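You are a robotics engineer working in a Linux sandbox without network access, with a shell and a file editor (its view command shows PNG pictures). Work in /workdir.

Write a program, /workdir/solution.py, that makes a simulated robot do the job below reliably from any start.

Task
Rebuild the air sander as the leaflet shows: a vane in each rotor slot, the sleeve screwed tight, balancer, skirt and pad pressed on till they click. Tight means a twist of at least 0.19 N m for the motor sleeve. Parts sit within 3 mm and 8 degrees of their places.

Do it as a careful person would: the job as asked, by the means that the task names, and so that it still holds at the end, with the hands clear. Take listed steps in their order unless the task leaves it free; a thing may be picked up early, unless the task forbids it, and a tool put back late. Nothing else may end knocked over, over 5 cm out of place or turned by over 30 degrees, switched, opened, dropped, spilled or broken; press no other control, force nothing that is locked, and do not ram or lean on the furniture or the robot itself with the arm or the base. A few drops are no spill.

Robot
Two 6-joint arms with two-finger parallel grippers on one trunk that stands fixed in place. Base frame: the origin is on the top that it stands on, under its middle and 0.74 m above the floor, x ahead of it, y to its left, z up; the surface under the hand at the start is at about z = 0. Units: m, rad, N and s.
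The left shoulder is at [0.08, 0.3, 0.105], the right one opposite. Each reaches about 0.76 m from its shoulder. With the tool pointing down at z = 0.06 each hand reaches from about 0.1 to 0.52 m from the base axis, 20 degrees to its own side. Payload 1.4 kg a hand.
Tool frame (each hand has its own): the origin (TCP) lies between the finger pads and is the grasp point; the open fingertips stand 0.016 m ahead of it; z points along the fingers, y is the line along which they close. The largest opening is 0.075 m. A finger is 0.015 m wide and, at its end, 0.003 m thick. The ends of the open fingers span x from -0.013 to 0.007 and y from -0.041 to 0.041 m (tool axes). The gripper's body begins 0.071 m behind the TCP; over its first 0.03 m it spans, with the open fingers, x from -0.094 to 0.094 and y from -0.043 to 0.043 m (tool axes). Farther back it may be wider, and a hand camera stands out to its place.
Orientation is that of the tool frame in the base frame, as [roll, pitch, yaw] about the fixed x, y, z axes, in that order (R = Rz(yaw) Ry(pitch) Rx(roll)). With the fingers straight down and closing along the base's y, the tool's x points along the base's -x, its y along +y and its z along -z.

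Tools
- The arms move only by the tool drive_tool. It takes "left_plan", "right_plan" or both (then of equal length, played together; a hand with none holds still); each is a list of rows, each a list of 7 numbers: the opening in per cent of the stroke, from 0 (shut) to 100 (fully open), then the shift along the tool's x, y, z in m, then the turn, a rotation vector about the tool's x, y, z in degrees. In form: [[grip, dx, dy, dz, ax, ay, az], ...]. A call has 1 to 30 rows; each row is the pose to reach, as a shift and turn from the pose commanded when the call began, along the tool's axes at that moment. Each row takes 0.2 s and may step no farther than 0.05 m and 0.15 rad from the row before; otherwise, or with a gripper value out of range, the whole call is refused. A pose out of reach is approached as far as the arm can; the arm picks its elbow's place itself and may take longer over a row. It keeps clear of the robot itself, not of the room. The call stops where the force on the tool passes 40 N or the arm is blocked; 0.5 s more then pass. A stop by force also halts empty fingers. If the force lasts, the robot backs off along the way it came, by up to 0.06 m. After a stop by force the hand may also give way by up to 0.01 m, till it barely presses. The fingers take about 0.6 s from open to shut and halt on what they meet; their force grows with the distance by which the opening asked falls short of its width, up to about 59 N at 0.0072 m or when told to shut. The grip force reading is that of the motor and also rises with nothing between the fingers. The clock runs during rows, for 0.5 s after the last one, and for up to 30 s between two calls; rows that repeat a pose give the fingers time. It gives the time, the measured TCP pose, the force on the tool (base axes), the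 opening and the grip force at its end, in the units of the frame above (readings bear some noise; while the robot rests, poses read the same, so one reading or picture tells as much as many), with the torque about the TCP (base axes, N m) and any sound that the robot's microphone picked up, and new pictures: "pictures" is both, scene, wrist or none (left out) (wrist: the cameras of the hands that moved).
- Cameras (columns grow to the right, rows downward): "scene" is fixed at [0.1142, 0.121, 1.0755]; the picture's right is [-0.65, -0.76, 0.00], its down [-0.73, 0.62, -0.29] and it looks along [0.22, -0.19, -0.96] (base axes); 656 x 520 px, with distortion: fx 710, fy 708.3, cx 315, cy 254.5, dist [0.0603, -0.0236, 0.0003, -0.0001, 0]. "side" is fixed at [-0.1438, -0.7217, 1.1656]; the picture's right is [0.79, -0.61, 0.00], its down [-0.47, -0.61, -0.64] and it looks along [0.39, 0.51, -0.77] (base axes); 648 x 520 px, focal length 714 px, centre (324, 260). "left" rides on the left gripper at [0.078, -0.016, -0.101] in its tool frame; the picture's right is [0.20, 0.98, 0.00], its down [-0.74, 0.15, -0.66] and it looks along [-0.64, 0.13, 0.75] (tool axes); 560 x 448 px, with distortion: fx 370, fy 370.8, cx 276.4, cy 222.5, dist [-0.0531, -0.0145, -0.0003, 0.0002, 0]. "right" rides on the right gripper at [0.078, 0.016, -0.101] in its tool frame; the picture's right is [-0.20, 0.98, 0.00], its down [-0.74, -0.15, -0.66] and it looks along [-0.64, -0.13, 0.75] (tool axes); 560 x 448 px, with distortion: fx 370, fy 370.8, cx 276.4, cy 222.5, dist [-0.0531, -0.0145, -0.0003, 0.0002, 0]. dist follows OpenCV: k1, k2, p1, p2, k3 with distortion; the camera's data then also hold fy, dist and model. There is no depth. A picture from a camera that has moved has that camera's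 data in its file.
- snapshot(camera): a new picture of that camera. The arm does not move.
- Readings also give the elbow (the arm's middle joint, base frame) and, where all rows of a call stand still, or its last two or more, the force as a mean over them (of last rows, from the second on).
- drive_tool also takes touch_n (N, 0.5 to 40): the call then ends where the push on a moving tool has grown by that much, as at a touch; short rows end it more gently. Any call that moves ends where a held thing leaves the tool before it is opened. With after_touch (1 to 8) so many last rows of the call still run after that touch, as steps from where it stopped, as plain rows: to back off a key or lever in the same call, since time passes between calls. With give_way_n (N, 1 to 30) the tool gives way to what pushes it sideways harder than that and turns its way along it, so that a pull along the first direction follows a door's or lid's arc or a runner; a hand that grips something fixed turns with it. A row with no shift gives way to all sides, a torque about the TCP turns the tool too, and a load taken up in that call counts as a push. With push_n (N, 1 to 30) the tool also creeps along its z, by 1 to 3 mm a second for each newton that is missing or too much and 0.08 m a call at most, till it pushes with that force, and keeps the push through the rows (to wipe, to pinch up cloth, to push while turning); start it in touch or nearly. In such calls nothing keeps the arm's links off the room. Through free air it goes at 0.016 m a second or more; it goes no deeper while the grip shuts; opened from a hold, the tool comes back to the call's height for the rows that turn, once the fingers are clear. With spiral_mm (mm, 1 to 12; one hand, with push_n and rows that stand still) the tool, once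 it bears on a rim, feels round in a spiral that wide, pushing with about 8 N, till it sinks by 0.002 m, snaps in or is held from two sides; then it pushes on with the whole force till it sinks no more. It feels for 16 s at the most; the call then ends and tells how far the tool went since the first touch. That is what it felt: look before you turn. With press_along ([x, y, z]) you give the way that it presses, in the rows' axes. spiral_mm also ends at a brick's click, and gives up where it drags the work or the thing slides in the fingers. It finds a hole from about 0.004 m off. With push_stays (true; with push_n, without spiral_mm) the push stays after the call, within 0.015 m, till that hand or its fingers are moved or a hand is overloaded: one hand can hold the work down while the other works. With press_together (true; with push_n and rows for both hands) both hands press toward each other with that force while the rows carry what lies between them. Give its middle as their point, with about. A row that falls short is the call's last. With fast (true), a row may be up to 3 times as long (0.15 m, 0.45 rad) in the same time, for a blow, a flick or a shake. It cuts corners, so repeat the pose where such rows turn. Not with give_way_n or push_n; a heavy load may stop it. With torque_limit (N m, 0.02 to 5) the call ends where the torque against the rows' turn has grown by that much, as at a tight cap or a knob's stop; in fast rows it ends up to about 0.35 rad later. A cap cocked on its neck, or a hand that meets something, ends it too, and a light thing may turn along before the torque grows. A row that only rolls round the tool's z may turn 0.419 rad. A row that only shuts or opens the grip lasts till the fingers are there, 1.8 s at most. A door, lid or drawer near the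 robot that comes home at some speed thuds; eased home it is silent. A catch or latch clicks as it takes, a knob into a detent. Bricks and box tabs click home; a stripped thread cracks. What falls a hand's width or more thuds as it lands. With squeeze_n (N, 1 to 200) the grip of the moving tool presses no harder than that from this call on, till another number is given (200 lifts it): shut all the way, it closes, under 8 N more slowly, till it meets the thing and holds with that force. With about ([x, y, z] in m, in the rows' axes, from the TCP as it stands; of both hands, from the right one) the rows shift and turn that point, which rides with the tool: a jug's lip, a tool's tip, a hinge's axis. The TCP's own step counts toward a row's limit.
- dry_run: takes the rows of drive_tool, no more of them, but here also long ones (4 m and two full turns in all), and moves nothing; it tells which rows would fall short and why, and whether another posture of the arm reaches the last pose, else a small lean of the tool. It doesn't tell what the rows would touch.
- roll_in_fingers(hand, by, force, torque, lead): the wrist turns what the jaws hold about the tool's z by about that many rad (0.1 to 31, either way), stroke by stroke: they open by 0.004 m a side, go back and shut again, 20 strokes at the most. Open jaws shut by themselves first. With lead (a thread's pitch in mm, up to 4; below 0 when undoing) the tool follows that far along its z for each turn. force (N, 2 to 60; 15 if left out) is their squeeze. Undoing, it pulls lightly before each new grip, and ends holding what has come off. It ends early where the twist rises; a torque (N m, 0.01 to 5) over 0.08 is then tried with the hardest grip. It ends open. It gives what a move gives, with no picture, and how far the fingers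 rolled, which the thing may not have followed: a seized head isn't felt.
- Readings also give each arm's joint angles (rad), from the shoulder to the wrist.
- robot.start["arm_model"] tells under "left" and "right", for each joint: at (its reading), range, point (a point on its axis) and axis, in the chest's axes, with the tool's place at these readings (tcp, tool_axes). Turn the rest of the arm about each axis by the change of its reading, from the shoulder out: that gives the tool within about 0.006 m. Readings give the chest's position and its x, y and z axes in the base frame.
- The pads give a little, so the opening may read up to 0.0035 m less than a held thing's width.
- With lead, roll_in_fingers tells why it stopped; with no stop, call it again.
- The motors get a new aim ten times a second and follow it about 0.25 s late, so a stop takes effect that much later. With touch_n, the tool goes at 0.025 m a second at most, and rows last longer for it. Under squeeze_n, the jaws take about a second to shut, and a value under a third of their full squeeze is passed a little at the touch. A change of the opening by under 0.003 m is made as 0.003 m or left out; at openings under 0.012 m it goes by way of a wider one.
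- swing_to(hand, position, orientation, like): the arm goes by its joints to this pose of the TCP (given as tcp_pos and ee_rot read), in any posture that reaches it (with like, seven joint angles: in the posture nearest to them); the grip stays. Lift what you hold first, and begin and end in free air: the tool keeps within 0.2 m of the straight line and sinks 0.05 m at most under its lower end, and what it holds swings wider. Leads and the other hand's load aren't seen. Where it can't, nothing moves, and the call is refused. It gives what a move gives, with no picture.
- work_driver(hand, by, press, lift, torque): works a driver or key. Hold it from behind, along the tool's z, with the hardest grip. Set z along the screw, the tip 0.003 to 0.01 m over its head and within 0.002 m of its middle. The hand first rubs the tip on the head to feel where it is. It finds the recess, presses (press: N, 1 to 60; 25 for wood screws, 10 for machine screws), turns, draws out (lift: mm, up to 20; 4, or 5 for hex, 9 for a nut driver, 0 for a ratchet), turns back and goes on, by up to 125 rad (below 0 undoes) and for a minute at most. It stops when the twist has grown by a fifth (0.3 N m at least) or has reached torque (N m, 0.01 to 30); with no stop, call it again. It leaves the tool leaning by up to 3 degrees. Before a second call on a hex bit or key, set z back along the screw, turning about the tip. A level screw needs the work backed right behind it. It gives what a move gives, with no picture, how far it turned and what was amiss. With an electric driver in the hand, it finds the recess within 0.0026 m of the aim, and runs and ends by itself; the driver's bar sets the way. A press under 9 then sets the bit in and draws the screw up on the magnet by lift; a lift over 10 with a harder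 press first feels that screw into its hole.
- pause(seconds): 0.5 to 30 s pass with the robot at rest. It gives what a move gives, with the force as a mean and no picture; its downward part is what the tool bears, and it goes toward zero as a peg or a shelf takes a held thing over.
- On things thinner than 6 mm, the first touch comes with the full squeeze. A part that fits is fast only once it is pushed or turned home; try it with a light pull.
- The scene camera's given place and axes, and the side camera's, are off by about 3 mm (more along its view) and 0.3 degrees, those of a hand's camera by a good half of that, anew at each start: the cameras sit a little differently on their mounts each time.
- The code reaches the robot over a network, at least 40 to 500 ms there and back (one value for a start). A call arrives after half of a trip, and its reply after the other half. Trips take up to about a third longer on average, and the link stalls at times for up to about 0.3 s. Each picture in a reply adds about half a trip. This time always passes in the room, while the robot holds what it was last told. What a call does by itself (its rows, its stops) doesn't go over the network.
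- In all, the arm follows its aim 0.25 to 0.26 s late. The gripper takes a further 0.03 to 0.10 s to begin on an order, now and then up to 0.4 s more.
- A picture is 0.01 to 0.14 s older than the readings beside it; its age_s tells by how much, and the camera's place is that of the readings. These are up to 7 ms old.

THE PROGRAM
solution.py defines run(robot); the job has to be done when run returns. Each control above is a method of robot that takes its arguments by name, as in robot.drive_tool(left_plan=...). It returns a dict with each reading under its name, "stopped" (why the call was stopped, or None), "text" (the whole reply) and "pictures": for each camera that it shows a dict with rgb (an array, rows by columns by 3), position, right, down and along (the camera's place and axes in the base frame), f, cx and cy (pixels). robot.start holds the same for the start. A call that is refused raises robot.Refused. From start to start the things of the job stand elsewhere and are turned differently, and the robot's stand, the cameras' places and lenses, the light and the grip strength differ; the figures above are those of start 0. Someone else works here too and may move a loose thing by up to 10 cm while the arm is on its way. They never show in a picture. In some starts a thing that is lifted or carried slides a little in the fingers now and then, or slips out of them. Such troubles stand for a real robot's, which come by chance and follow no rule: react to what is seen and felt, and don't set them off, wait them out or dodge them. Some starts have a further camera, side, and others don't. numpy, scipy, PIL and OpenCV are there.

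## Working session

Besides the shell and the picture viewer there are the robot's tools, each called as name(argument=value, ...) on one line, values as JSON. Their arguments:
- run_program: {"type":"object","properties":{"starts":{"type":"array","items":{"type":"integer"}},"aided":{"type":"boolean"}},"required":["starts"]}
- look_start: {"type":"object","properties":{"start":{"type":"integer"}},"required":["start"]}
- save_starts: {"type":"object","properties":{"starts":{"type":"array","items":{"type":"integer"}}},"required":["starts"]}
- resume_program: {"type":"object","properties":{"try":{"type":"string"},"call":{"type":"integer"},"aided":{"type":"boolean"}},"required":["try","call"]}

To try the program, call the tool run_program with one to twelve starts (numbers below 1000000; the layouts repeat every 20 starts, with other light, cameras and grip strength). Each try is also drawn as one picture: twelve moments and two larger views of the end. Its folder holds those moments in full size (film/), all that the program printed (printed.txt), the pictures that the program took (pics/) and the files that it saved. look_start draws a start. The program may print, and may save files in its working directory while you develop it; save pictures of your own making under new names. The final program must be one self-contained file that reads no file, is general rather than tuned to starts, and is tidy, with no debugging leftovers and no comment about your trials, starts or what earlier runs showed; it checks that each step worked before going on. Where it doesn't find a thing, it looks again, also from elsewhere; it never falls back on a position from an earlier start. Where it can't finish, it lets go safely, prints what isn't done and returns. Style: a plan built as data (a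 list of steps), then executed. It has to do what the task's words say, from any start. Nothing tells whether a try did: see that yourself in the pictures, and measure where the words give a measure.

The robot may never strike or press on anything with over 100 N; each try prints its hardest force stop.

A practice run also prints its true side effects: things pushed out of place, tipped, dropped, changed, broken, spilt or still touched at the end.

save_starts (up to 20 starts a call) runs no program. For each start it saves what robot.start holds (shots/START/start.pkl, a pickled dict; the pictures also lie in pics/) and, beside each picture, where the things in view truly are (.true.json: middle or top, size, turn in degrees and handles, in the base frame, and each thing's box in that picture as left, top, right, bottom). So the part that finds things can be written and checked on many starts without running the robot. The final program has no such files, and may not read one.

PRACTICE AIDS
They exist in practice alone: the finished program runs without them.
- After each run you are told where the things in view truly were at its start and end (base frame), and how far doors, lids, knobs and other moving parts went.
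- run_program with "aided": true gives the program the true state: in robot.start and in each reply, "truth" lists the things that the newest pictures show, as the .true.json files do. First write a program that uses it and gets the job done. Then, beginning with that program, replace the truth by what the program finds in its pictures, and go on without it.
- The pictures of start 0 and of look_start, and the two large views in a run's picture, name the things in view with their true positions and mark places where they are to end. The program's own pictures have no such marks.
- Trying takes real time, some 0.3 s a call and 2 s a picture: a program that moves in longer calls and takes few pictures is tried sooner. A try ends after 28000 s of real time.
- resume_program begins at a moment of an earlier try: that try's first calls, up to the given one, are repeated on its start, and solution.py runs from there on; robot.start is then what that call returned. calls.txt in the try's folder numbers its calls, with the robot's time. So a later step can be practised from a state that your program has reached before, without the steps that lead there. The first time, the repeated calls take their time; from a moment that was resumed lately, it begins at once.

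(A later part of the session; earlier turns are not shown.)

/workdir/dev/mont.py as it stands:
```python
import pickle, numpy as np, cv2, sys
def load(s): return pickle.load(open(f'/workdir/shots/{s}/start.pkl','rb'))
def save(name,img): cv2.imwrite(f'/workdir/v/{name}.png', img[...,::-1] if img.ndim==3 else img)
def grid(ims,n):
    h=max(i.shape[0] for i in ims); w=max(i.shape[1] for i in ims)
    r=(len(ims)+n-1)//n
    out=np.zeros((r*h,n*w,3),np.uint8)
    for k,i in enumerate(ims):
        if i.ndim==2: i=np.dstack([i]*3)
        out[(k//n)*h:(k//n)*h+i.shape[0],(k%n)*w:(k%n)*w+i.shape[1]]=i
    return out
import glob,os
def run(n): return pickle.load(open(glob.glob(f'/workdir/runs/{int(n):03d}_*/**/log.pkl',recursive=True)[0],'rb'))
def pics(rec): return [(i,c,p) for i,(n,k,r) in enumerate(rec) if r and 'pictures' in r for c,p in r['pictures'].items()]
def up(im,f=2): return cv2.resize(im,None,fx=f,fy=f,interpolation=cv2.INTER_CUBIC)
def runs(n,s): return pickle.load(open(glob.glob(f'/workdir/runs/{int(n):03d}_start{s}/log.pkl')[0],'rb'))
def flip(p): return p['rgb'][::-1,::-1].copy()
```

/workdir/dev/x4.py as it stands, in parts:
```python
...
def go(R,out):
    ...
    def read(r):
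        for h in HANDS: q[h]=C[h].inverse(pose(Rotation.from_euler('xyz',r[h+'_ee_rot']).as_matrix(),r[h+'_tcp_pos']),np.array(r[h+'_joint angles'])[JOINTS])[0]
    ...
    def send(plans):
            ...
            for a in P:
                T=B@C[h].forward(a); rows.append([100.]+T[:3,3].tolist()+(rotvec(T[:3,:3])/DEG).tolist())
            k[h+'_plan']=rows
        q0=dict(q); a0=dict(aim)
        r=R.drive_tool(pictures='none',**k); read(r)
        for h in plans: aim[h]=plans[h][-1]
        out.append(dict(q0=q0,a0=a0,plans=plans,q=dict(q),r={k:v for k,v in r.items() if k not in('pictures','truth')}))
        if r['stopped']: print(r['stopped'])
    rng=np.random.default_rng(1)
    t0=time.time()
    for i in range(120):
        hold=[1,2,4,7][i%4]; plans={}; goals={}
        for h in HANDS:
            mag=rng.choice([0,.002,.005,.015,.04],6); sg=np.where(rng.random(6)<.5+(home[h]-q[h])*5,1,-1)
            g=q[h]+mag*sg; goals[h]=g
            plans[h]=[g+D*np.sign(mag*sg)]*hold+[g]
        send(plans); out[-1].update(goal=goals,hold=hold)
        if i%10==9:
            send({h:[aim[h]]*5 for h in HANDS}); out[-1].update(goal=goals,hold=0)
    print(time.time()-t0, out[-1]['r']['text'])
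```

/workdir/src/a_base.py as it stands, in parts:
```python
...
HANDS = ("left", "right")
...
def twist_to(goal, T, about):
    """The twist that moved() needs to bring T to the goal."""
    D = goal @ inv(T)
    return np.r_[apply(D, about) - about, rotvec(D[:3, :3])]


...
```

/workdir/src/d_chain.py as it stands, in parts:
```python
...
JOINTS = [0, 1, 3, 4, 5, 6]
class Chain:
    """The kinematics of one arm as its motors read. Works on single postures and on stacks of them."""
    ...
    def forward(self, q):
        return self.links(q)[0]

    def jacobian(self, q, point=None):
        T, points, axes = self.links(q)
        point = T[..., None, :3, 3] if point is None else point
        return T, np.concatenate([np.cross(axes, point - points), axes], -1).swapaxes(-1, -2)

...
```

run_program(starts=[0,3,9,32])

```text
start 0: the program crashed; ended at 61 s after 42 calls; force stops 0; side effects: none; picture: runs/006_start0/film.png
truly, at the start (base frame, m): rear end plate middle [0.256, -0.159, 0.021], turned -102.0 degrees; rotor middle [0.5, -0.097, 0.04], turned 109.0 degrees; motor cylinder middle [0.331, 0.326, 0.023], turned -84.0 degrees; vane middle [0.465, 0.28, 0.022], turned -90.0 degrees; vane middle [0.465, 0.242, 0.022], turned -90.0 degrees; vane middle [0.465, 0.204, 0.022], turned -90.0 degrees; vane middle [0.465, 0.166, 0.022], turned -90.0 degrees; vane middle [0.465, 0.128, 0.022], turned -90.0 degrees; front end plate middle [0.235, -0.007, 0.018], turned -140.0 degrees; motor sleeve middle [0.481, 0.01, 0.039], turned -32.0 degrees; balancer middle [0.368, -0.244, 0.022], turned 132.0 degrees; dust skirt middle [0.376, -0.388, 0.019], turned 117.0 degrees; sanding pad middle [0.484, -0.369, 0.023], turned 1.0 degrees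; clamped sander body middle [0.36, -0.027, 0.046], turned -90.0 degrees; sander work board middle [0.365, -0.02, 0.012], turned -90.0 degrees; leaflet middle [0.646, 0.005, 0.133], turned -91.0 degrees
truly, at the end (base frame, m): rear end plate middle [0.256, -0.159, 0.021], turned -102.0 degrees; rotor middle [0.5, -0.097, 0.04], turned 109.0 degrees; motor cylinder middle [0.331, 0.326, 0.023], turned -84.0 degrees; vane middle [0.465, 0.28, 0.022], turned -90.0 degrees; vane middle [0.465, 0.242, 0.022], turned -90.0 degrees; vane middle [0.465, 0.204, 0.022], turned -90.0 degrees; vane middle [0.465, 0.166, 0.022], turned -90.0 degrees; vane middle [0.465, 0.128, 0.022], turned -90.0 degrees; front end plate middle [0.235, -0.007, 0.018], turned -140.0 degrees; motor sleeve middle [0.481, 0.01, 0.039], turned -32.0 degrees; balancer middle [0.368, -0.244, 0.022], turned 132.0 degrees; dust skirt middle [0.376, -0.388, 0.019], turned 117.0 degrees; sanding pad middle [0.484, -0.369, 0.023], turned 1.0 degrees; clamped sander body middle [0.36, -0.027, 0.046], turned -90.0 degrees; sander work board middle [0.365, -0.02, 0.012], turned -90.0 degrees; leaflet middle [0.646, 0.005, 0.133], turned -91.0 degrees
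Traceback (most recent call last):
  File "solution.py", line 144, in run
    try: go(robot,out)
         ~~^^^^^^^^^^^
  File "solution.py", line 176, in go
    send(plans); out[-1].update(goal=goals,hold=hold)
    ~~~~^^^^^^^
  File "solution.py", line 164, in send
    r=R.drive_tool(pictures='none',**k); read(r)
Refused: row 1 steps farther than a row can; nothing moved

start 3: the program crashed; ended at 74 s after 52 calls; force stops 0; side effects: none; picture: runs/006_start3/film.png
truly, at the start (base frame, m): rear end plate middle [0.239, 0.19, 0.021], turned 38.0 degrees; rotor middle [0.415, 0.003, 0.04], turned -168.0 degrees; motor cylinder middle [0.359, 0.262, 0.023], turned 65.0 degrees; vane middle [0.415, 0.28, 0.022], turned -90.0 degrees; vane middle [0.415, 0.242, 0.022], turned -90.0 degrees; vane middle [0.415, 0.204, 0.022], turned -90.0 degrees; vane middle [0.415, 0.166, 0.022], turned -90.0 degrees; vane middle [0.415, 0.128, 0.022], turned -90.0 degrees; front end plate middle [0.179, -0.073, 0.018], turned 127.0 degrees; motor sleeve middle [0.422, -0.179, 0.039], turned 146.0 degrees; balancer middle [0.344, -0.436, 0.01], turned -112.0 degrees; dust skirt middle [0.473, -0.285, 0.021], turned 136.0 degrees; sanding pad middle [0.375, -0.28, 0.023], turned 36.0 degrees; clamped sander body middle [0.31, -0.027, 0.046], turned -90.0 degrees; sander work board middle [0.315, -0.02, 0.012], turned -90.0 degrees; leaflet middle [0.587, -0.02, 0.133], turned -90.0 degrees
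truly, at the end (base frame, m): rear end plate middle [0.239, 0.19, 0.021], turned 38.0 degrees; rotor middle [0.415, 0.003, 0.04], turned -168.0 degrees; motor cylinder middle [0.359, 0.262, 0.023], turned 65.0 degrees; vane middle [0.415, 0.28, 0.022], turned -90.0 degrees; vane middle [0.415, 0.242, 0.022], turned -90.0 degrees; vane middle [0.415, 0.204, 0.022], turned -90.0 degrees; vane middle [0.415, 0.166, 0.022], turned -90.0 degrees; vane middle [0.415, 0.128, 0.022], turned -90.0 degrees; front end plate middle [0.179, -0.073, 0.018], turned 127.0 degrees; motor sleeve middle [0.422, -0.179, 0.039], turned 146.0 degrees; balancer middle [0.344, -0.436, 0.01], turned -112.0 degrees; dust skirt middle [0.473, -0.285, 0.021], turned 136.0 degrees; sanding pad middle [0.375, -0.28, 0.023], turned 36.0 degrees; clamped sander body middle [0.31, -0.027, 0.046], turned -90.0 degrees; sander work board middle [0.315, -0.02, 0.012], turned -90.0 degrees; leaflet middle [0.587, -0.02, 0.133], turned -90.0 degrees
Traceback (most recent call last):
  File "solution.py", line 144, in run
    try: go(robot,out)
         ~~^^^^^^^^^^^
  File "solution.py", line 176, in go
    send(plans); out[-1].update(goal=goals,hold=hold)
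    ~~~~^^^^^^^
  File "solution.py", line 164, in send
    r=R.drive_tool(pictures='none',**k); read(r)
Refused: row 1 steps farther than a row can; nothing moved

start 9: the program crashed; ended at 68 s after 42 calls; force stops 0; side effects: none; picture: runs/006_start9/film.png
truly, at the start (base frame, m): rear end plate middle [0.244, -0.046, 0.021], turned -69.0 degrees; rotor middle [0.329, 0.266, 0.026], turned 88.0 degrees; motor cylinder middle [0.387, 0.384, 0.023], turned 62.0 degrees; vane middle [0.465, 0.38, 0.022], turned -90.0 degrees; vane middle [0.465, 0.342, 0.022], turned -90.0 degrees; vane middle [0.465, 0.304, 0.022], turned -90.0 degrees; vane middle [0.465, 0.266, 0.022], turned -90.0 degrees; vane middle [0.465, 0.228, 0.022], turned -90.0 degrees; front end plate middle [0.292, -0.174, 0.018], turned -66.0 degrees; motor sleeve middle [0.486, -0.093, 0.039], turned -155.0 degrees; balancer middle [0.314, -0.292, 0.016], turned 24.0 degrees; dust skirt middle [0.388, -0.287, 0.019], turned 103.0 degrees; sanding pad middle [0.482, -0.274, 0.023], turned 83.0 degrees; clamped sander body middle [0.36, 0.073, 0.046], turned -90.0 degrees; sander work board middle [0.365, 0.08, 0.012], turned -90.0 degrees; leaflet middle [0.638, 0.022, 0.133], turned -90.0 degrees
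truly, at the end (base frame, m): rear end plate middle [0.244, -0.046, 0.021], turned -69.0 degrees; rotor middle [0.329, 0.266, 0.026], turned 88.0 degrees; motor cylinder middle [0.387, 0.384, 0.023], turned 62.0 degrees; vane middle [0.465, 0.38, 0.022], turned -90.0 degrees; vane middle [0.465, 0.342, 0.022], turned -90.0 degrees; vane middle [0.465, 0.304, 0.022], turned -90.0 degrees; vane middle [0.465, 0.266, 0.022], turned -90.0 degrees; vane middle [0.465, 0.228, 0.022], turned -90.0 degrees; front end plate middle [0.292, -0.174, 0.018], turned -66.0 degrees; motor sleeve middle [0.486, -0.093, 0.039], turned -155.0 degrees; balancer middle [0.314, -0.292, 0.016], turned 24.0 degrees; dust skirt middle [0.388, -0.287, 0.019], turned 103.0 degrees; sanding pad middle [0.482, -0.274, 0.023], turned 83.0 degrees; clamped sander body middle [0.36, 0.073, 0.046], turned -90.0 degrees; sander work board middle [0.365, 0.08, 0.012], turned -90.0 degrees; leaflet middle [0.638, 0.022, 0.133], turned -90.0 degrees
Traceback (most recent call last):
  File "solution.py", line 144, in run
    try: go(robot,out)
         ~~^^^^^^^^^^^
  File "solution.py", line 176, in go
    send(plans); out[-1].update(goal=goals,hold=hold)
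    ~~~~^^^^^^^
  File "solution.py", line 164, in send
    r=R.drive_tool(pictures='none',**k); read(r)
Refused: row 1 steps farther than a row can; nothing moved

start 32: the program crashed; ended at 78 s after 52 calls; force stops 0; side effects: none; picture: runs/006_start32/film.png
truly, at the start (base frame, m): rear end plate middle [0.236, 0.098, 0.021], turned -55.0 degrees; rotor middle [0.356, 0.143, 0.04], turned -18.0 degrees; motor cylinder middle [0.369, 0.249, 0.023], turned 58.0 degrees; vane middle [0.465, 0.23, 0.022], turned -90.0 degrees; vane middle [0.465, 0.192, 0.022], turned -90.0 degrees; vane middle [0.465, 0.154, 0.022], turned -90.0 degrees; vane middle [0.465, 0.116, 0.022], turned -90.0 degrees; vane middle [0.465, 0.078, 0.022], turned -90.0 degrees; front end plate middle [0.261, -0.223, 0.018], turned -172.0 degrees; motor sleeve middle [0.433, -0.227, 0.039], turned -38.0 degrees; balancer middle [0.4, -0.472, 0.01], turned -145.0 degrees; dust skirt middle [0.492, -0.347, 0.021], turned 80.0 degrees; sanding pad middle [0.364, -0.339, 0.023], turned 58.0 degrees; clamped sander body middle [0.36, -0.077, 0.046], turned -90.0 degrees; sander work board middle [0.365, -0.07, 0.012], turned -90.0 degrees; leaflet middle [0.638, -0.054, 0.133], turned -90.0 degrees
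truly, at the end (base frame, m): rear end plate middle [0.236, 0.098, 0.021], turned -55.0 degrees; rotor middle [0.356, 0.143, 0.04], turned -18.0 degrees; motor cylinder middle [0.369, 0.249, 0.023], turned 58.0 degrees; vane middle [0.465, 0.23, 0.022], turned -90.0 degrees; vane middle [0.465, 0.192, 0.022], turned -90.0 degrees; vane middle [0.465, 0.154, 0.022], turned -90.0 degrees; vane middle [0.465, 0.116, 0.022], turned -90.0 degrees; vane middle [0.465, 0.078, 0.022], turned -90.0 degrees; front end plate middle [0.261, -0.223, 0.018], turned -172.0 degrees; motor sleeve middle [0.433, -0.227, 0.039], turned -38.0 degrees; balancer middle [0.4, -0.472, 0.01], turned -145.0 degrees; dust skirt middle [0.492, -0.347, 0.021], turned 80.0 degrees; sanding pad middle [0.364, -0.339, 0.023], turned 58.0 degrees; clamped sander body middle [0.36, -0.077, 0.046], turned -90.0 degrees; sander work board middle [0.365, -0.07, 0.012], turned -90.0 degrees; leaflet middle [0.638, -0.054, 0.133], turned -90.0 degrees
Traceback (most recent call last):
  File "solution.py", line 144, in run
    try: go(robot,out)
         ~~^^^^^^^^^^^
  File "solution.py", line 176, in go
    send(plans); out[-1].update(goal=goals,hold=hold)
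    ~~~~^^^^^^^
  File "solution.py", line 164, in send
    r=R.drive_tool(pictures='none',**k); read(r)
Refused: row 1 steps farther than a row can; nothing moved
```

```bash
cd /workdir/dev; cat > t.py <<'E'
from mont import *
np.set_printoptions(precision=1,suppress=True,linewidth=200)
A=[]
for s in (0,3,9,32):
    L=runs(6,s)
    for h in ('left','right'):
        rows=[]
        for o in L:
            if 'goal' not in o: continue
            g=o['goal'][h]; rows.append(np.r_[o['hold'],(g-o['q0'][h])*1e3,(o['q'][h]-o['q0'][h])*1e3])
        rows=np.array(rows); A.append(rows)
        txt=''
        for j in range(6):
            d=rows[:,1+j]; e=rows[:,7+j]-d; k=(rows[:,0]>=4)
            txt+=' | '+' '.join('%5.1f±%.1f'%(e[k&m].mean(),e[k&m].std()) for m in (d>4,d<-4))
        print(s,h[0],txt)
A=np.vstack(A)
for j in range(6):
    print('joint',j)
    for hold in (1,2,4,7):
        d=A[:,1+j]; e=A[:,7+j]
        print('  hold',hold,'  '.join('%2d: %5.1f±%.1f'%(m,(e*np.where(d<0,-1,1))[k].mean(),(e*np.where(d<0,-1,1))[k].std()) for m in (0,2,5,15,40) for k in [(A[:,0]==hold)&(abs(abs(d)-m)<.01)]))
print(A[A[:,0]==0][:,7:].std(0))
E
python3 t.py 2>&1 | grep -v Warn
```

```text
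  print('  hold',hold,'  '.join('%2d: %5.1f±%.1f'%(m,(e*np.where(d<0,-1,1))[k].mean(),(e*np.where(d<0,-1,1))[k].std()) for m in (0,2,5,15,40) for k in [(A[:,0]==hold)&(abs(abs(d)-m)<.01)]))
  ret = ret.dtype.type(ret / rcount)
  ret = _var(a, axis=axis, dtype=dtype, out=out, ddof=ddof,
  arrmean = um.true_divide(arrmean, div, out=arrmean,
  ret = ret.dtype.type(ret / rcount)
0 l  |  -4.0±3.4   3.9±2.3 |   4.5±1.8  -6.5±4.3 |   1.9±6.5   1.6±4.6 |   4.6±4.8  -6.8±3.5 |   3.5±1.7  -2.6±2.7 |   4.5±3.2  -4.3±2.9
0 r  |  -1.7±2.4   1.3±1.8 |   7.2±4.5   2.3±3.8 |   0.2±3.6  -1.9±4.7 |   3.1±2.4  -3.6±3.9 |   4.7±2.4  -2.8±2.0 |   5.8±1.8  -5.5±2.0
3 l  |  -4.1±0.8   2.9±2.3 |   5.5±1.7  -4.3±3.3 |   0.5±0.8   4.9±2.9 |   3.0±2.0   0.1±2.0 |   3.3±1.1  -4.6±1.3 |   3.1±2.2  -3.8±1.6
3 r  |  -1.4±1.4   3.4±1.4 |   4.4±2.4  -1.0±4.3 |   3.2±3.5   7.4±2.9 |  -0.4±2.9  -1.5±2.9 |   5.0±2.2  -3.4±1.9 |   7.5±2.4  -3.3±1.2
9 l  |  -4.2±1.4   1.9±2.1 |   6.4±5.3  -9.2±0.0 |   1.7±5.4   6.3±4.0 |   2.5±3.9  -3.5±3.1 |   0.4±0.4  -2.8±2.8 |   3.3±1.6  -4.6±3.0
9 r  |  -2.7±1.4   0.1±2.9 |   6.1±3.7  -4.1±4.2 |   1.8±4.8   2.5±3.5 |   1.1±3.2  -1.5±2.0 |   0.7±3.0  -1.6±0.7 |   1.1±1.6  -4.8±0.8
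32 l  |  -0.9±2.3   2.2±2.1 |   5.3±2.2  -0.5±1.7 |   3.2±5.1   3.8±3.1 |   3.6±2.7  -1.9±5.2 |   4.9±2.3  -4.2±3.3 |   4.3±3.6  -3.1±2.2
32 r  |  -2.6±0.3   2.3±1.6 |   6.2±2.1  -1.1±2.7 |   0.2±3.2   5.4±3.2 |   4.4±1.6  -3.7±3.0 |   1.3±2.0  -2.3±2.4 |   2.4±1.2  -3.7±1.9
joint 0
  hold 1  0:   0.2±1.4   2:   1.6±1.2   5:   2.9±1.7  15:   8.2±2.0  40:  36.4±2.0
  hold 2  0:   0.4±1.6   2:   0.6±1.5   5:   3.3±1.7  15:  11.5±1.6  40:  38.7±2.0
  hold 4  0:   0.5±1.0   2:   1.2±1.2   5:   3.0±1.7  15:  11.5±2.7  40:  38.5±1.7
  hold 7  0:   0.1±1.6   2:   1.0±1.9   5:   3.2±1.4  15:  12.3±2.9  40:  38.0±2.6
joint 1
  hold 1  0:   0.1±1.0   2:   0.7±1.2   5:   1.4±1.5  15:   7.3±4.1  40:  32.9±4.7
  hold 2  0:   0.2±0.8   2:   4.6±3.6   5:   3.6±4.0  15:  14.5±4.9  40:  43.9±4.0
  hold 4  0:  -0.1±1.2   2:   5.3±5.0   5:   5.7±3.6  15:  19.7±3.6  40:  45.4±3.7
  hold 7  0:   0.0±0.9   2:   3.7±3.5   5:   5.4±2.5  15:  17.3±6.2  40:  44.9±3.8
joint 2
  hold 1  0:  -0.2±1.7   2:   1.8±1.8   5:   0.8±2.7  15:   4.5±3.6  40:  28.8±6.0
  hold 2  0:   0.2±1.1   2:   0.6±3.3   5:   1.8±2.8  15:   9.7±6.6  40:  32.6±5.7
  hold 4  0:   0.1±2.2   2:   3.6±3.0   5:   2.9±3.6  15:  13.4±4.5  40:  39.9±8.3
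  hold 7  0:   0.4±1.5   2:   0.9±1.5   5:   3.0±3.7  15:  12.1±4.8  40:  39.0±4.8
joint 3
  hold 1  0:   0.2±2.0   2:   2.3±1.7   5:   1.7±2.4  15:  11.5±8.6  40:  24.9±2.3
  hold 2  0:   0.6±1.8   2:   4.4±3.1   5:   4.9±3.4  15:  13.2±3.5  40:  35.8±4.1
  hold 4  0:   0.1±1.7   2:   5.5±4.0   5:   7.2±4.8  15:  17.8±4.1  40:  42.6±2.7
  hold 7  0:   0.0±1.0   2:   5.6±4.3   5:   8.7±2.5  15:  18.0±3.2  40:  40.9±3.5
joint 4
  hold 1  0:  -0.2±1.4   2:   0.5±1.7   5:   2.3±1.2  15:   9.2±1.6  40:  29.3±2.4
  hold 2  0:  -0.4±1.7   2:   3.1±2.1   5:   5.6±1.9  15:  13.7±2.1  40:  35.8±2.3
  hold 4  0:  -0.6±1.6   2:   3.6±0.1   5:   8.8±2.5  15:  16.9±2.2  40:  42.4±2.5
  hold 7  0:  -0.3±1.2   2:   4.0±1.5   5:   8.3±3.0  15:  18.6±2.2  40:  43.4±3.0
joint 5
  hold 1  0:   0.1±1.5   2:   1.3±1.7   5:   1.5±2.1  15:   9.1±2.1  40:  29.5±2.5
  hold 2  0:  -0.1±1.1   2:   3.9±2.1   5:   6.6±2.6  15:  14.2±1.3  40:  37.7±1.7
  hold 4  0:  -0.2±1.9   2:   6.7±2.7   5:   8.9±2.9  15:  19.9±2.5  40:  44.4±2.7
  hold 7  0:  -0.1±1.1   2:   6.3±3.1   5:   8.6±2.4  15:   nan±nan  40:  43.3±2.6
[0.5 0.6 0.7 0.7 0.7 0.4]
```

```bash
cd /workdir/dev; cat > t.py <<'E'
exec(open('../src/a_base.py').read()); exec(open('../src/d_chain.py').read())
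from mont import *
np.set_printoptions(precision=1,suppress=True,linewidth=220)
L=runs(6,3); h='left'; C=Chain(load(3),h)
for o in L[:40]:
    r=o['r']; J=C.jacobian(o['q'][h])[1]; tau=J.T@np.r_[r[h+'_ft_force'],r[h+'_torque']]
    g=o['goal'][h]
    print(o['hold'],'want',((g-o['q0'][h])*1e3).round().astype(int),'got',(o['q'][h]-o['q0'][h])*1e3,'jr',(np.array(r[h+'_joint angles'])[JOINTS]-o['q'][h])*1e3,'tau*10',tau*10)
print(L[5]['r']['text'])
E
python3 t.py 2>&1 | grep -v Warn
```

```text
1 want [ -5   5  15 -40   0   0] got [ -5.2   2.2   5.4 -23.6  -0.4  -0.1] jr [ 1.5 -0.3 -0.4 -1.1  1.   2. ] tau*10 [ -0.8  -5.2 -10.2  -5.6   0.   -0.1]
2 want [ 40   2  -5  -2   0 -15] got [ 36.6   4.   -0.3  -3.8   0.4 -13.8] jr [-0.2  0.6 -0.1  1.7  0.6 -0.2] tau*10 [-4.3 -1.7 -8.6 -6.9  2.  -0.4]
4 want [  5   0 -15  -5  40  -5] got [  1.2   0.8 -11.   -3.7  44.6  -7.7] jr [ 0.6 -0.2 -0.2 -0.6  0.9  0.5] tau*10 [-1.5  5.4  6.9  2.6  1.2 -0.3]
7 want [ -2   0   5   0   2 -40] got [ -3.   -0.5   6.   -1.6   4.4 -44.1] jr [-0.4  0.4 -0.2  1.   0.6 -1.5] tau*10 [ 0.4 -1.7 -0.6  0.3  0.3 -0.3]
1 want [  2 -40 -15  -5  -5   5] got [  1.1 -25.2  -6.1   1.3  -1.9  -1.3] jr [-1.4 -0.5 -0.1 -0.3  0.5 -0.2] tau*10 [ 0.6 12.3 13.9  4.7  0.  -0.3]
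2 want [ 0 15 15  0 -5  2] got [ 1.2 19.9  5.4  0.6 -4.6  5.3] jr [-0.6  0.6  0.6 -0.9 -2.   0.5] tau*10 [ 1.  -0.9 -1.8 -1.4 -0.8  0.2]
4 want [15 40  0 -2  0  2] got [11.6 45.3  1.6 -6.  -3.7  7.2] jr [ 1.8  0.3  0.   0.1 -0.2  0.3] tau*10 [-1.4  0.5  1.8  0.9  0.7  0.4]
7 want [ 0  0  0 -2 -5 -2] got [-1.5  0.9 -1.7  1.2 -9.3 -5. ] jr [ 0.3 -0.6  1.7 -1.1  1.   1.3] tau*10 [ 0.2  1.3 -1.4 -2.2  0.1 -0.2]
1 want [-40  -5   2 -15 -40   2] got [-35.3  -1.5   1.7  -3.9 -30.1   0.9] jr [ 0.6  0.9 -0.1 -0.2 -0.9  0.4] tau*10 [-0.5  2.3  4.6  3.   1.  -0.1]
2 want [  0 -15 -40  15 -15  -5] got [  0.8 -14.8 -29.5  10.2 -15.2  -7.8] jr [ 0.7  0.7  0.4 -0.4  0.3 -0.7] tau*10 [ 0.4  6.3  9.2  3.9 -0.2  0.4]
0 want [ -1   0 -11   5   0   3] got [ 0.   0.  -0.5  0.4  0.   0. ] jr [ 0.7  0.6  0.9 -0.8  0.3 -0.7] tau*10 [ 0.7  3.4 10.   6.8 -0.2  0.2]
4 want [-5 15 40 -5 15 -2] got [ -2.7  22.8  40.2  -6.6  17.5 -10.3] jr [ 0.4 -0.2  0.6 -1.3  0.8  1.5] tau*10 [ 3.8  0.6 -3.4 -3.4 -1.5 -0. ]
7 want [15  0 -2 -2  0  5] got [ 9.3  1.3 -2.4  0.3  0.4  5.8] jr [ 0.1 -1.4  1.  -1.5  0.4  0.7] tau*10 [-5.6  6.   9.3  4.3  2.4 -0.2]
1 want [ -5   0 -40   0  -2  15] got [ -4.6  -1.3 -23.4  -2.1  -0.4   9.6] jr [-1.3 -0.1 -1.6  0.6 -1.2  0.1] tau*10 [-1.8 11.4 21.5 12.2  1.  -0.4]
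2 want [ -2 -40   2  15   2  15] got [  1.8 -39.9  -1.2  13.2   2.4  14.3] jr [-1.1 -0.2  1.6 -0.6 -0.6 -0.2] tau*10 [-0.8 -1.8 -0.5  0.4  0.4 -0.8]
4 want [ 0  5 15 15  0  0] got [-0.5  8.3 16.5 15.4 -3.  -2.7] jr [ 1.4  0.5  0.2 -0.1  1.4  0.4] tau*10 [-0.6  0.9 -2.  -2.5  0.1 -0.3]
7 want [-40   0   0  -2  -5   2] got [-38.1   1.5  -0.4  -1.5  -9.4   3.6] jr [ 0.5 -1.1  0.5 -0.6 -0.2  1.9] tau*10 [-0.2 -0.6 -1.3 -0.6 -0.2  0.2]
1 want [  0  15  -5 -15 -40   0] got [ -0.3   8.3   2.3  -7.7 -29.2  -0.4] jr [ 0.8  0.6 -1.8  0.2  1.   0.2] tau*10 [ 2.9  2.9  6.7  4.5 -0.6  0.7]
2 want [  5 -40   2  -5  40  40] got [  3.7 -43.   -1.3  -2.   37.6  37.7] jr [ 1.1  0.6 -0.5 -0.9  0.4  1.5] tau*10 [-1.1 -0.9  1.4  1.9  0.5 -0.7]
4 want [  2   2   5   0   0 -15] got [  0.4   8.    4.6   0.3   0.2 -16.9] jr [ 0.8 -0.4  0.9 -1.2  0.2  0.4] tau*10 [-4.3  0.5 -4.5 -4.6  1.9 -0.1]
7 want [ 5  0 40  2  0  5] got [ 1.1  0.7 39.3  9.1 -1.4  4.6] jr [-0.4 -1.2  1.6 -0.3 -0.4  1.8] tau*10 [-1.6 -1.5 -5.5 -4.1  1.2 -0.8]
0 want [ 4 -1  1 -7  1  0] got [-0.4 -1.9  2.  -2.1 -0.2 -0.3] jr [ 0.   0.7 -0.4  0.8 -0.2  2.1] tau*10 [-3.4 -0.2 -2.  -1.4  1.6 -0.7]
1 want [ -5 -40  -5   0   0  40] got [ -4.1 -30.4  -2.3   1.6   0.5  30.4] jr [ 0.1 -0.9 -0.1  0.3  1.3 -0.3] tau*10 [-0.1 -0.2 -4.4 -3.8  0.4 -1.1]
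2 want [  0 -15  -5  40  40   2] got [  0.5 -12.1   1.8  34.   39.6   4.9] jr [-0.4  1.2 -1.9  1.2 -0.3 -0.2] tau*10 [ 3.6  2.5  5.9  3.3 -1.7  0.5]
4 want [  0 -40  -5  -5   5  -2] got [ -0.4 -43.1  -4.3  -1.8   6.9  -5.6] jr [ 0.  -1.7  0.4  0.1 -0.2  0.4] tau*10 [ 0.8  2.   3.4  1.8 -0.1 -0.1]
7 want [ -5   0  40  -2 -15 -40] got [ -2.8  -0.6  41.   -4.4 -20.7 -46.5] jr [-0.1 -1.1 -0.7  0.5 -0.6  0.9] tau*10 [ 3.6 -4.3 -8.8 -5.1 -2.2  0.6]
1 want [ 0  5 -2 40  0 15] got [ 1.2  0.6 -0.2 26.  -1.1  9.6] jr [ 0.7  0.4 -0.5 -0.5  0.6  0.3] tau*10 [ 0.8 -1.6 -0.   0.5 -0.4 -0.5]
2 want [ -2   0   0 -40  -5   0] got [ -0.8  -0.7  -0.3 -31.9  -4.7  -1.8] jr [ 1.5  1.1 -0.2 -2.6  2.3  2.1] tau*10 [ 3.5 -2.9 -5.2 -2.3 -1.8  0.6]
4 want [ 15  15  -5 -15 -15 -40] got [ 10.9  22.1  -0.6 -17.3 -19.8 -43.8] jr [ 0.5 -0.1  0.4 -0.3  1.1 -0.1] tau*10 [-3.8 -0.3 -5.5 -4.8  2.1 -0.8]
7 want [  2   0  -5   0 -15   2] got [ -0.4  -0.8   1.2  -0.6 -19.3   6. ] jr [ 1.   0.8 -0.8  0.2  1.5  0.9] tau*10 [ 0.2  2.3 -1.2 -2.6 -0.4  0.8]
1 want [-2  0 40  2 40  2] got [-1.5  0.4 31.1  1.  33.1  3.8] jr [-0.5  0.4  0.1  1.3 -2.6 -0.9] tau*10 [  0.2  -8.8 -16.8  -8.8  -0.3   0.1]
2 want [ 0  0 -2  5  0  5] got [-1.5 -0.7  0.6  5.7 -4.3  7.7] jr [ 1.   1.1 -0.5  0.6  0.7  0.4] tau*10 [ 0.   1.8  2.6  0.9 -0.2  0.2]
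0 want [ 1  1 -3 -1  4 -3] got [-0.7 -0.1  0.1  0.  -0.3 -0.6] jr [ 1.6  1.2 -0.6  0.6  1.   1.1] tau*10 [ 1.3  1.3  2.8  1.7 -0.7  0.4]
4 want [-15  40 -40 -40   0  15] got [-10.9  44.1 -29.5 -40.3   1.8  18.3] jr [-0.5 -0.9  0.9  1.   0.2  1.8] tau*10 [ 3.3  4.6  3.9  0.4 -1.8  0.8]
7 want [ 2  0 -2  0  2  0] got [ 0.5 -0.   0.1 -0.3  4.2  0.5] jr [1.  1.1 0.8 1.3 2.  1.3] tau*10 [ 3.6  3.6  2.  -0.9 -1.6  0.6]
1 want [40 15  0 -5 -5 15] got [34.8  6.7  0.6 -0.  -2.1  7.9] jr [-0.7  1.4  0.2 -0.7 -1.9  0.4] tau*10 [-3.1 -3.6 -1.8  1.1  1.6 -1. ]
2 want [ 40  40 -15   2   0 -15] got [ 38.   46.7  -4.7   6.   -1.6 -14. ] jr [ 0.2 -0.3 -0.1  0.3  1.6  0.5] tau*10 [-0.8  6.7 11.4  5.7  0.2  0.2]
4 want [ -5 -40   0  40  -5 -40] got [ -4.9 -44.5   1.4  41.7  -7.1 -41.9] jr [ 0.1  0.2 -1.5  0.7 -0.3  0.4] tau*10 [ 2.1 -0.5 -1.6 -0.9 -0.7  0.1]
7 want [  0   2 -40   5  -2   5] got [  0.4   7.8 -34.    9.7  -2.9  10.3] jr [ 0.7 -0.5  0.6 -2.1  1.6  1.1] tau*10 [ 2.7  0.8 -0.1 -0.7 -1.7  0.6]
1 want [-40  15  40 -40   0  40] got [-34.3   7.   35.9 -27.4   1.1  29.9] jr [ 0.1  1.5 -2.4  0.3  0.5  0.1] tau*10 [ 4.4 -2.4 -1.6  0.9 -1.7 -0.3]
time: 10.0
left_tcp_pos: [0.4065, 0.2482, 0.1671]
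left_ee_rot: [3.073, 0.464, 2.88]
left_ft_force: [0.3, -0.3, 0.2]
left_torque: [-0.05, -0.04, -0.01]
left_finger_gap: 0.075
left_grip_force: 0.1
left_joint angles: [0.171, 0.042, 0.0, 1.641, 0.991, 1.597, -0.08]
left_elbow: [0.0911, 0.2951, 0.369]
right_tcp_pos: [0.4009, -0.252, 0.1729]
right_ee_rot: [-3.047, 0.47, -2.904]
right_ft_force: [1.9, 0.3, 0.1]
right_torque: [0.03, 0.03, -0.03]
right_finger_gap: 0.075
right_grip_force: 0.1
right_joint angles: [0.18, 0.016, 0.0, 1.649, 1.004, 1.639, -0.052]
right_elbow: [0.0841, -0.2959, 0.3688]
left joints allow a turn about the tool's z of: [2.094, -2.269]
right joints allow a turn about the tool's z of: [2.094, -2.094]
chest position: [0.0, -0.0001, 0.1049]
chest axes: [[1.0, 0.0, 0.0], [0.0, 1.0, 0.0], [0.0, 0.0, 1.0]]
```

```bash
cd /workdir/dev; cat > t.py <<'E'
exec(open('../src/a_base.py').read()); exec(open('../src/d_chain.py').read())
from mont import *
np.set_printoptions(precision=1,suppress=True,linewidth=220)
W=[];G=[];H=[];still=[];Q=[];PV=[]
for s in (0,3,9,32):
  L=runs(6,s)
  for h in HANDS:
    C=Chain(load(s%20),h); last=np.zeros(6)
    for o in L:
        if 'goal' not in o: continue
        w=(o['goal'][h]-o['q0'][h])*1e3
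        if o['hold']==0: still.append(twist_to(C.forward(o['q'][h]),C.forward(o['q0'][h]),C.forward(o['q'][h])[:3,3])*1e3); continue
        W.append(w);G.append((o['q'][h]-o['q0'][h])*1e3);H.append(o['hold']);Q.append(o['q'][h]); PV.append(last.copy()); last=np.where(abs(w)>1,np.sign(w),last)
W,G,H,Q,PV=map(np.array,(W,G,H,Q,PV)); print(np.round(np.std(still,0),2)*10)
S=np.sign(W.round(3))
for j in range(6):
    k=(H>=4)&(S[:,j]!=0)
    X=np.c_[S,np.ones(len(S)),W[:,j]/40,PV[:,j]][k]; y=(G-W)[k,j]
    b=np.linalg.lstsq(X,y,rcond=None)[0]; print(j,b,y.std().round(1),(y-X@b).std().round(1))
E
python3 t.py 2>&1 | grep -v Warn
```

```text
[0.7 1.2 0.7 5.3 6.5 2.5]
0 [-1.6 -0.7  0.1  0.1  0.2 -0.4 -0.  -1.3 -0.6] 3.0 2.1
1 [ 0.2  2.2 -0.2  0.8  0.6  0.1  2.4  3.8  0.3] 5.2 3.5
2 [-0.6 -0.2 -0.7 -0.3  0.1 -0.2  2.4 -0.6 -0. ] 4.2 4.1
3 [ 0.4  0.  -0.6  3.4 -0.   0.3  0.1 -1.  -0. ] 4.8 3.7
4 [ 0.2  0.2 -0.   0.5  2.9  0.1  0.1 -0.   0. ] 3.9 2.5
5 [-0.2 -0.5 -0.1 -0.3  0.2  4.3 -0.3 -0.3  0.1] 5.0 2.7
```

```bash
cd /workdir/dev; python3 - <<'E'
s=open('x4.py').read()
i=s.index("    rng=np.random")
s=s[:i]+'''    t0=time.time()
    for i in range(110):
        d=.002*(1 if i<45 else -1) if i<100 else 0
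        if i==45: send({h:[aim[h]-D*1.5]*2 for h in HANDS})
        if i==0: send({h:[aim[h]+D*.8]*2 for h in HANDS})
        send({'left':[aim['left']+d],'right':[aim['right']+d*np.array([1,0,1,0,1,0])]})
    print(time.time()-t0)
'''
open('x5.py','w').write(s)
E
cat ../src/a_base.py ../src/d_chain.py x5.py > ../solution.py
```

```text
(no output)
```

run_program(starts=[3,9], aided=true)

```text
start 3: the program ran to its end; ended at 90 s after 114 calls; force stops 0; side effects: none; picture: runs/007_start3/film.png
truly, at the start (base frame, m): rear end plate middle [0.239, 0.19, 0.021], turned 38.0 degrees; rotor middle [0.415, 0.003, 0.04], turned -168.0 degrees; motor cylinder middle [0.359, 0.262, 0.023], turned 65.0 degrees; vane middle [0.415, 0.28, 0.022], turned -90.0 degrees; vane middle [0.415, 0.242, 0.022], turned -90.0 degrees; vane middle [0.415, 0.204, 0.022], turned -90.0 degrees; vane middle [0.415, 0.166, 0.022], turned -90.0 degrees; vane middle [0.415, 0.128, 0.022], turned -90.0 degrees; front end plate middle [0.179, -0.073, 0.018], turned 127.0 degrees; motor sleeve middle [0.422, -0.179, 0.039], turned 146.0 degrees; balancer middle [0.344, -0.436, 0.01], turned -112.0 degrees; dust skirt middle [0.473, -0.285, 0.021], turned 136.0 degrees; sanding pad middle [0.375, -0.28, 0.023], turned 36.0 degrees; clamped sander body middle [0.31, -0.027, 0.046], turned -90.0 degrees; sander work board middle [0.315, -0.02, 0.012], turned -90.0 degrees; leaflet middle [0.587, -0.02, 0.133], turned -90.0 degrees
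truly, at the end (base frame, m): rear end plate middle [0.239, 0.19, 0.021], turned 38.0 degrees; rotor middle [0.415, 0.003, 0.04], turned -168.0 degrees; motor cylinder middle [0.359, 0.262, 0.023], turned 65.0 degrees; vane middle [0.415, 0.28, 0.022], turned -90.0 degrees; vane middle [0.415, 0.242, 0.022], turned -90.0 degrees; vane middle [0.415, 0.204, 0.022], turned -90.0 degrees; vane middle [0.415, 0.166, 0.022], turned -90.0 degrees; vane middle [0.415, 0.128, 0.022], turned -90.0 degrees; front end plate middle [0.179, -0.073, 0.018], turned 127.0 degrees; motor sleeve middle [0.422, -0.179, 0.039], turned 146.0 degrees; balancer middle [0.344, -0.436, 0.01], turned -112.0 degrees; dust skirt middle [0.473, -0.285, 0.021], turned 136.0 degrees; sanding pad middle [0.375, -0.28, 0.023], turned 36.0 degrees; clamped sander body middle [0.31, -0.027, 0.046], turned -90.0 degrees; sander work board middle [0.315, -0.02, 0.012], turned -90.0 degrees; leaflet middle [0.587, -0.02, 0.133], turned -90.0 degrees
130.67376255989075

start 9: the program ran to its end; ended at 113 s after 114 calls; force stops 0; side effects: none; picture: runs/007_start9/film.png
truly, at the start (base frame, m): rear end plate middle [0.244, -0.046, 0.021], turned -69.0 degrees; rotor middle [0.329, 0.266, 0.026], turned 88.0 degrees; motor cylinder middle [0.387, 0.384, 0.023], turned 62.0 degrees; vane middle [0.465, 0.38, 0.022], turned -90.0 degrees; vane middle [0.465, 0.342, 0.022], turned -90.0 degrees; vane middle [0.465, 0.304, 0.022], turned -90.0 degrees; vane middle [0.465, 0.266, 0.022], turned -90.0 degrees; vane middle [0.465, 0.228, 0.022], turned -90.0 degrees; front end plate middle [0.292, -0.174, 0.018], turned -66.0 degrees; motor sleeve middle [0.486, -0.093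, 0.039], turned -155.0 degrees; balancer middle [0.314, -0.292, 0.016], turned 24.0 degrees; dust skirt middle [0.388, -0.287, 0.019], turned 103.0 degrees; sanding pad middle [0.482, -0.274, 0.023], turned 83.0 degrees; clamped sander body middle [0.36, 0.073, 0.046], turned -90.0 degrees; sander work board middle [0.365, 0.08, 0.012], turned -90.0 degrees; leaflet middle [0.638, 0.022, 0.133], turned -90.0 degrees
truly, at the end (base frame, m): rear end plate middle [0.244, -0.046, 0.021], turned -69.0 degrees; rotor middle [0.329, 0.266, 0.026], turned 88.0 degrees; motor cylinder middle [0.387, 0.384, 0.023], turned 62.0 degrees; vane middle [0.465, 0.38, 0.022], turned -90.0 degrees; vane middle [0.465, 0.342, 0.022], turned -90.0 degrees; vane middle [0.465, 0.304, 0.022], turned -90.0 degrees; vane middle [0.465, 0.266, 0.022], turned -90.0 degrees; vane middle [0.465, 0.228, 0.022], turned -90.0 degrees; front end plate middle [0.292, -0.174, 0.018], turned -66.0 degrees; motor sleeve middle [0.486, -0.093, 0.039], turned -155.0 degrees; balancer middle [0.314, -0.292, 0.016], turned 24.0 degrees; dust skirt middle [0.388, -0.287, 0.019], turned 103.0 degrees; sanding pad middle [0.482, -0.274, 0.023], turned 83.0 degrees; clamped sander body middle [0.36, 0.073, 0.046], turned -90.0 degrees; sander work board middle [0.365, 0.08, 0.012], turned -90.0 degrees; leaflet middle [0.638, 0.022, 0.133], turned -90.0 degrees
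155.2370262145996
```

```bash
cd /workdir/dev; cat >> mont.py <<'E'
def plot(series,w=500,h=260,title='',dots=True):
    im=np.full((h,w,3),255,np.uint8); X=np.concatenate([s[0] for s in series]); Y=np.concatenate([s[1] for s in series])
    x0,x1,y0,y1=X.min(),X.max()+1e-9,Y.min(),Y.max()+1e-9
    for (x,y),c in zip(series,[(200,0,0),(0,0,200),(0,150,0),(200,120,0),(150,0,150),(0,150,150)]*5):
        p=np.c_[(np.array(x)-x0)/(x1-x0)*(w-20)+10,h-10-(np.array(y)-y0)/(y1-y0)*(h-35)].astype(np.int32)
        cv2.polylines(im,[p],False,c,1,cv2.LINE_AA)
        if dots:
            for a in p: cv2.circle(im,tuple(map(int,a)),2,c,-1)
    cv2.putText(im,f'{title} x {x0:.3g}..{x1:.3g} y {y0:.3g}..{y1:.3g}',(5,15),0,.45,(0,0,0),1,cv2.LINE_AA); cv2.rectangle(im,(0,0),(w-1,h-1),(0,0,0))
    return im
E
cat > t.py <<'E'
from mont import *
ims=[]
for j in range(6):
    S=[]
    for s in (3,9):
        L=runs(7,s)
        for h in ('left','right'):
            if h=='right' and j%2: continue
            a=np.array([o['plans'][h][-1][j] for o in L]); q=np.array([o['q'][h][j] for o in L]); S.append(((a-a[0])*1e3,(a-q)*1e3))
    ims.append(plot(S,title=f'j{j} lag vs aim'))
save('a',grid(ims,2))
E
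python3 t.py
```

```text
(no output)
```

View /workdir/v/a.png

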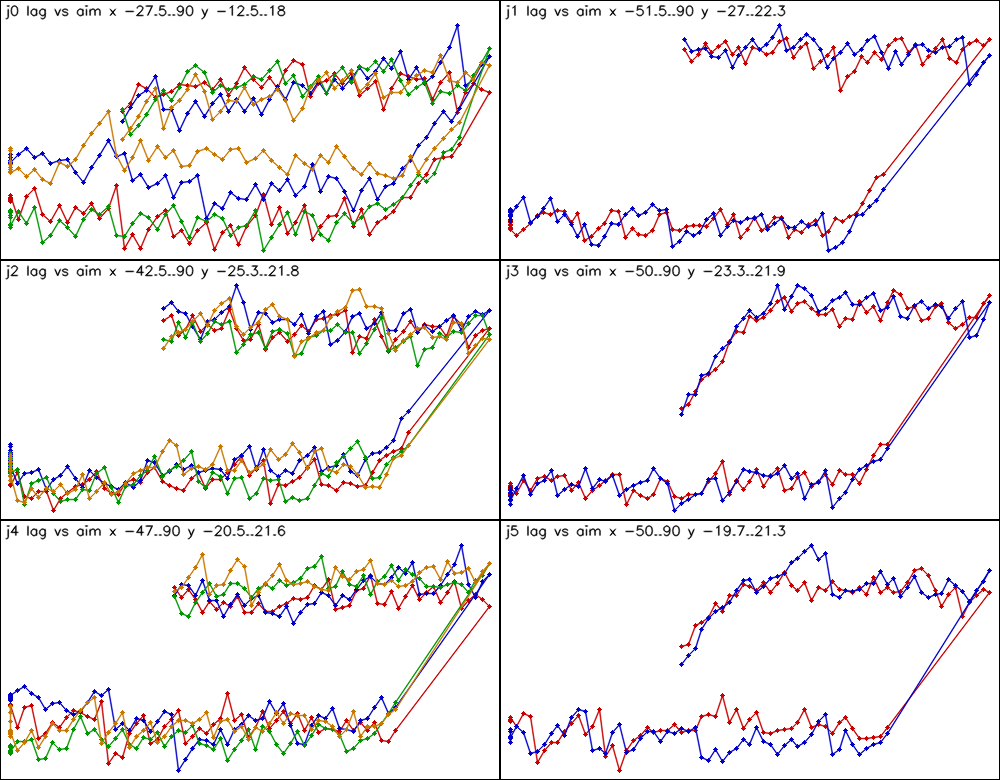

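```bash
cd /workdir/dev; cat > t.py <<'E'
from mont import *
ims=[]
L=runs(7,3); h='right'
for j in range(6):
    a=np.array([o['plans'][h][-1][j] for o in L]); q=np.array([o['q'][h][j] for o in L]); jr=np.array([o['r'][h+'_joint angles'][[0,1,3,4,5,6][j]] for o in L]); t=np.arange(len(a))
    ims.append(plot([(t,(a-q)*1e3),(t,(a-jr)*1e3)],title=f'j{j} lag vs step'))
save('a',grid(ims,2))
p=pics(run(3))[7][2]; print({k:v for k,v in p.items() if k!='rgb'})
E
python3 t.py
```

```text
{'position': array([0.3773, 0.1455, 0.1623]), 'right': array([-0.0233,  0.9947, -0.1008]), 'down': array([0.2737, 0.1033, 0.9562]), 'along': array([ 0.9616, -0.0053, -0.2746]), 'f': 370.0, 'cx': 276.4, 'cy': 222.5, 'fy': 370.8, 'dist': array([-0.0531, -0.0145, -0.0003,  0.0002,  0.    ]), 'model': 'radial', 'age_s': 0.032}
```

View /workdir/v/a.png

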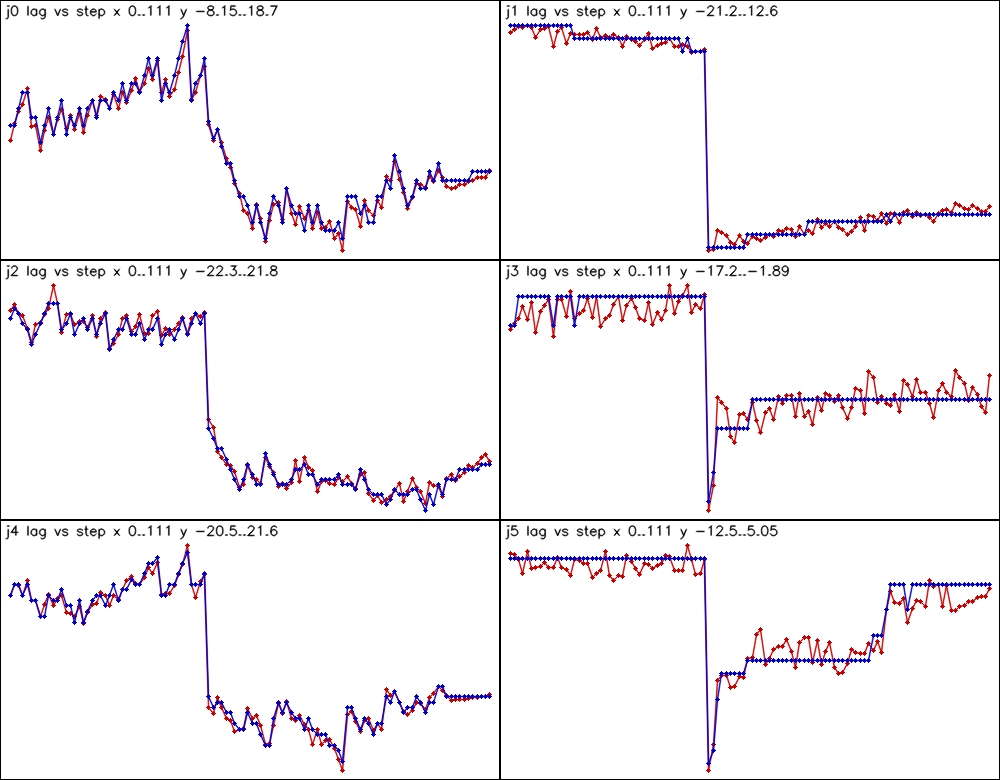

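```bash
cd /workdir/dev; cat > t.py <<'E'
from mont import *
rec=run(3); P=pics(rec)
def c(i,x,y,h,f): return cv2.resize(flip(P[i][2])[y-h:y+h,x-h:x+h],(400,400),interpolation=cv2.INTER_CUBIC)
def g(im,ga): return (255*(im/255.)**ga).astype(np.uint8)
ims=[c(17,268,288,55,0),c(18,271,296,55,0),c(19,277,308,40,0),g(c(22,317,295,55,0),.6),g(c(23,291,328,85,0),.6),c(25,274,293,55,0),c(16,238,240,65,0),g(c(23,520,365,40,0),.55),c(27,245,205+0,100,0),c(26,278,312,30,0),c(17,482,187,30,0),g(c(24,333,280,32,0),.7)]
save('a',grid(ims,4))
E
python3 t.py
```

```text
(no output)
```

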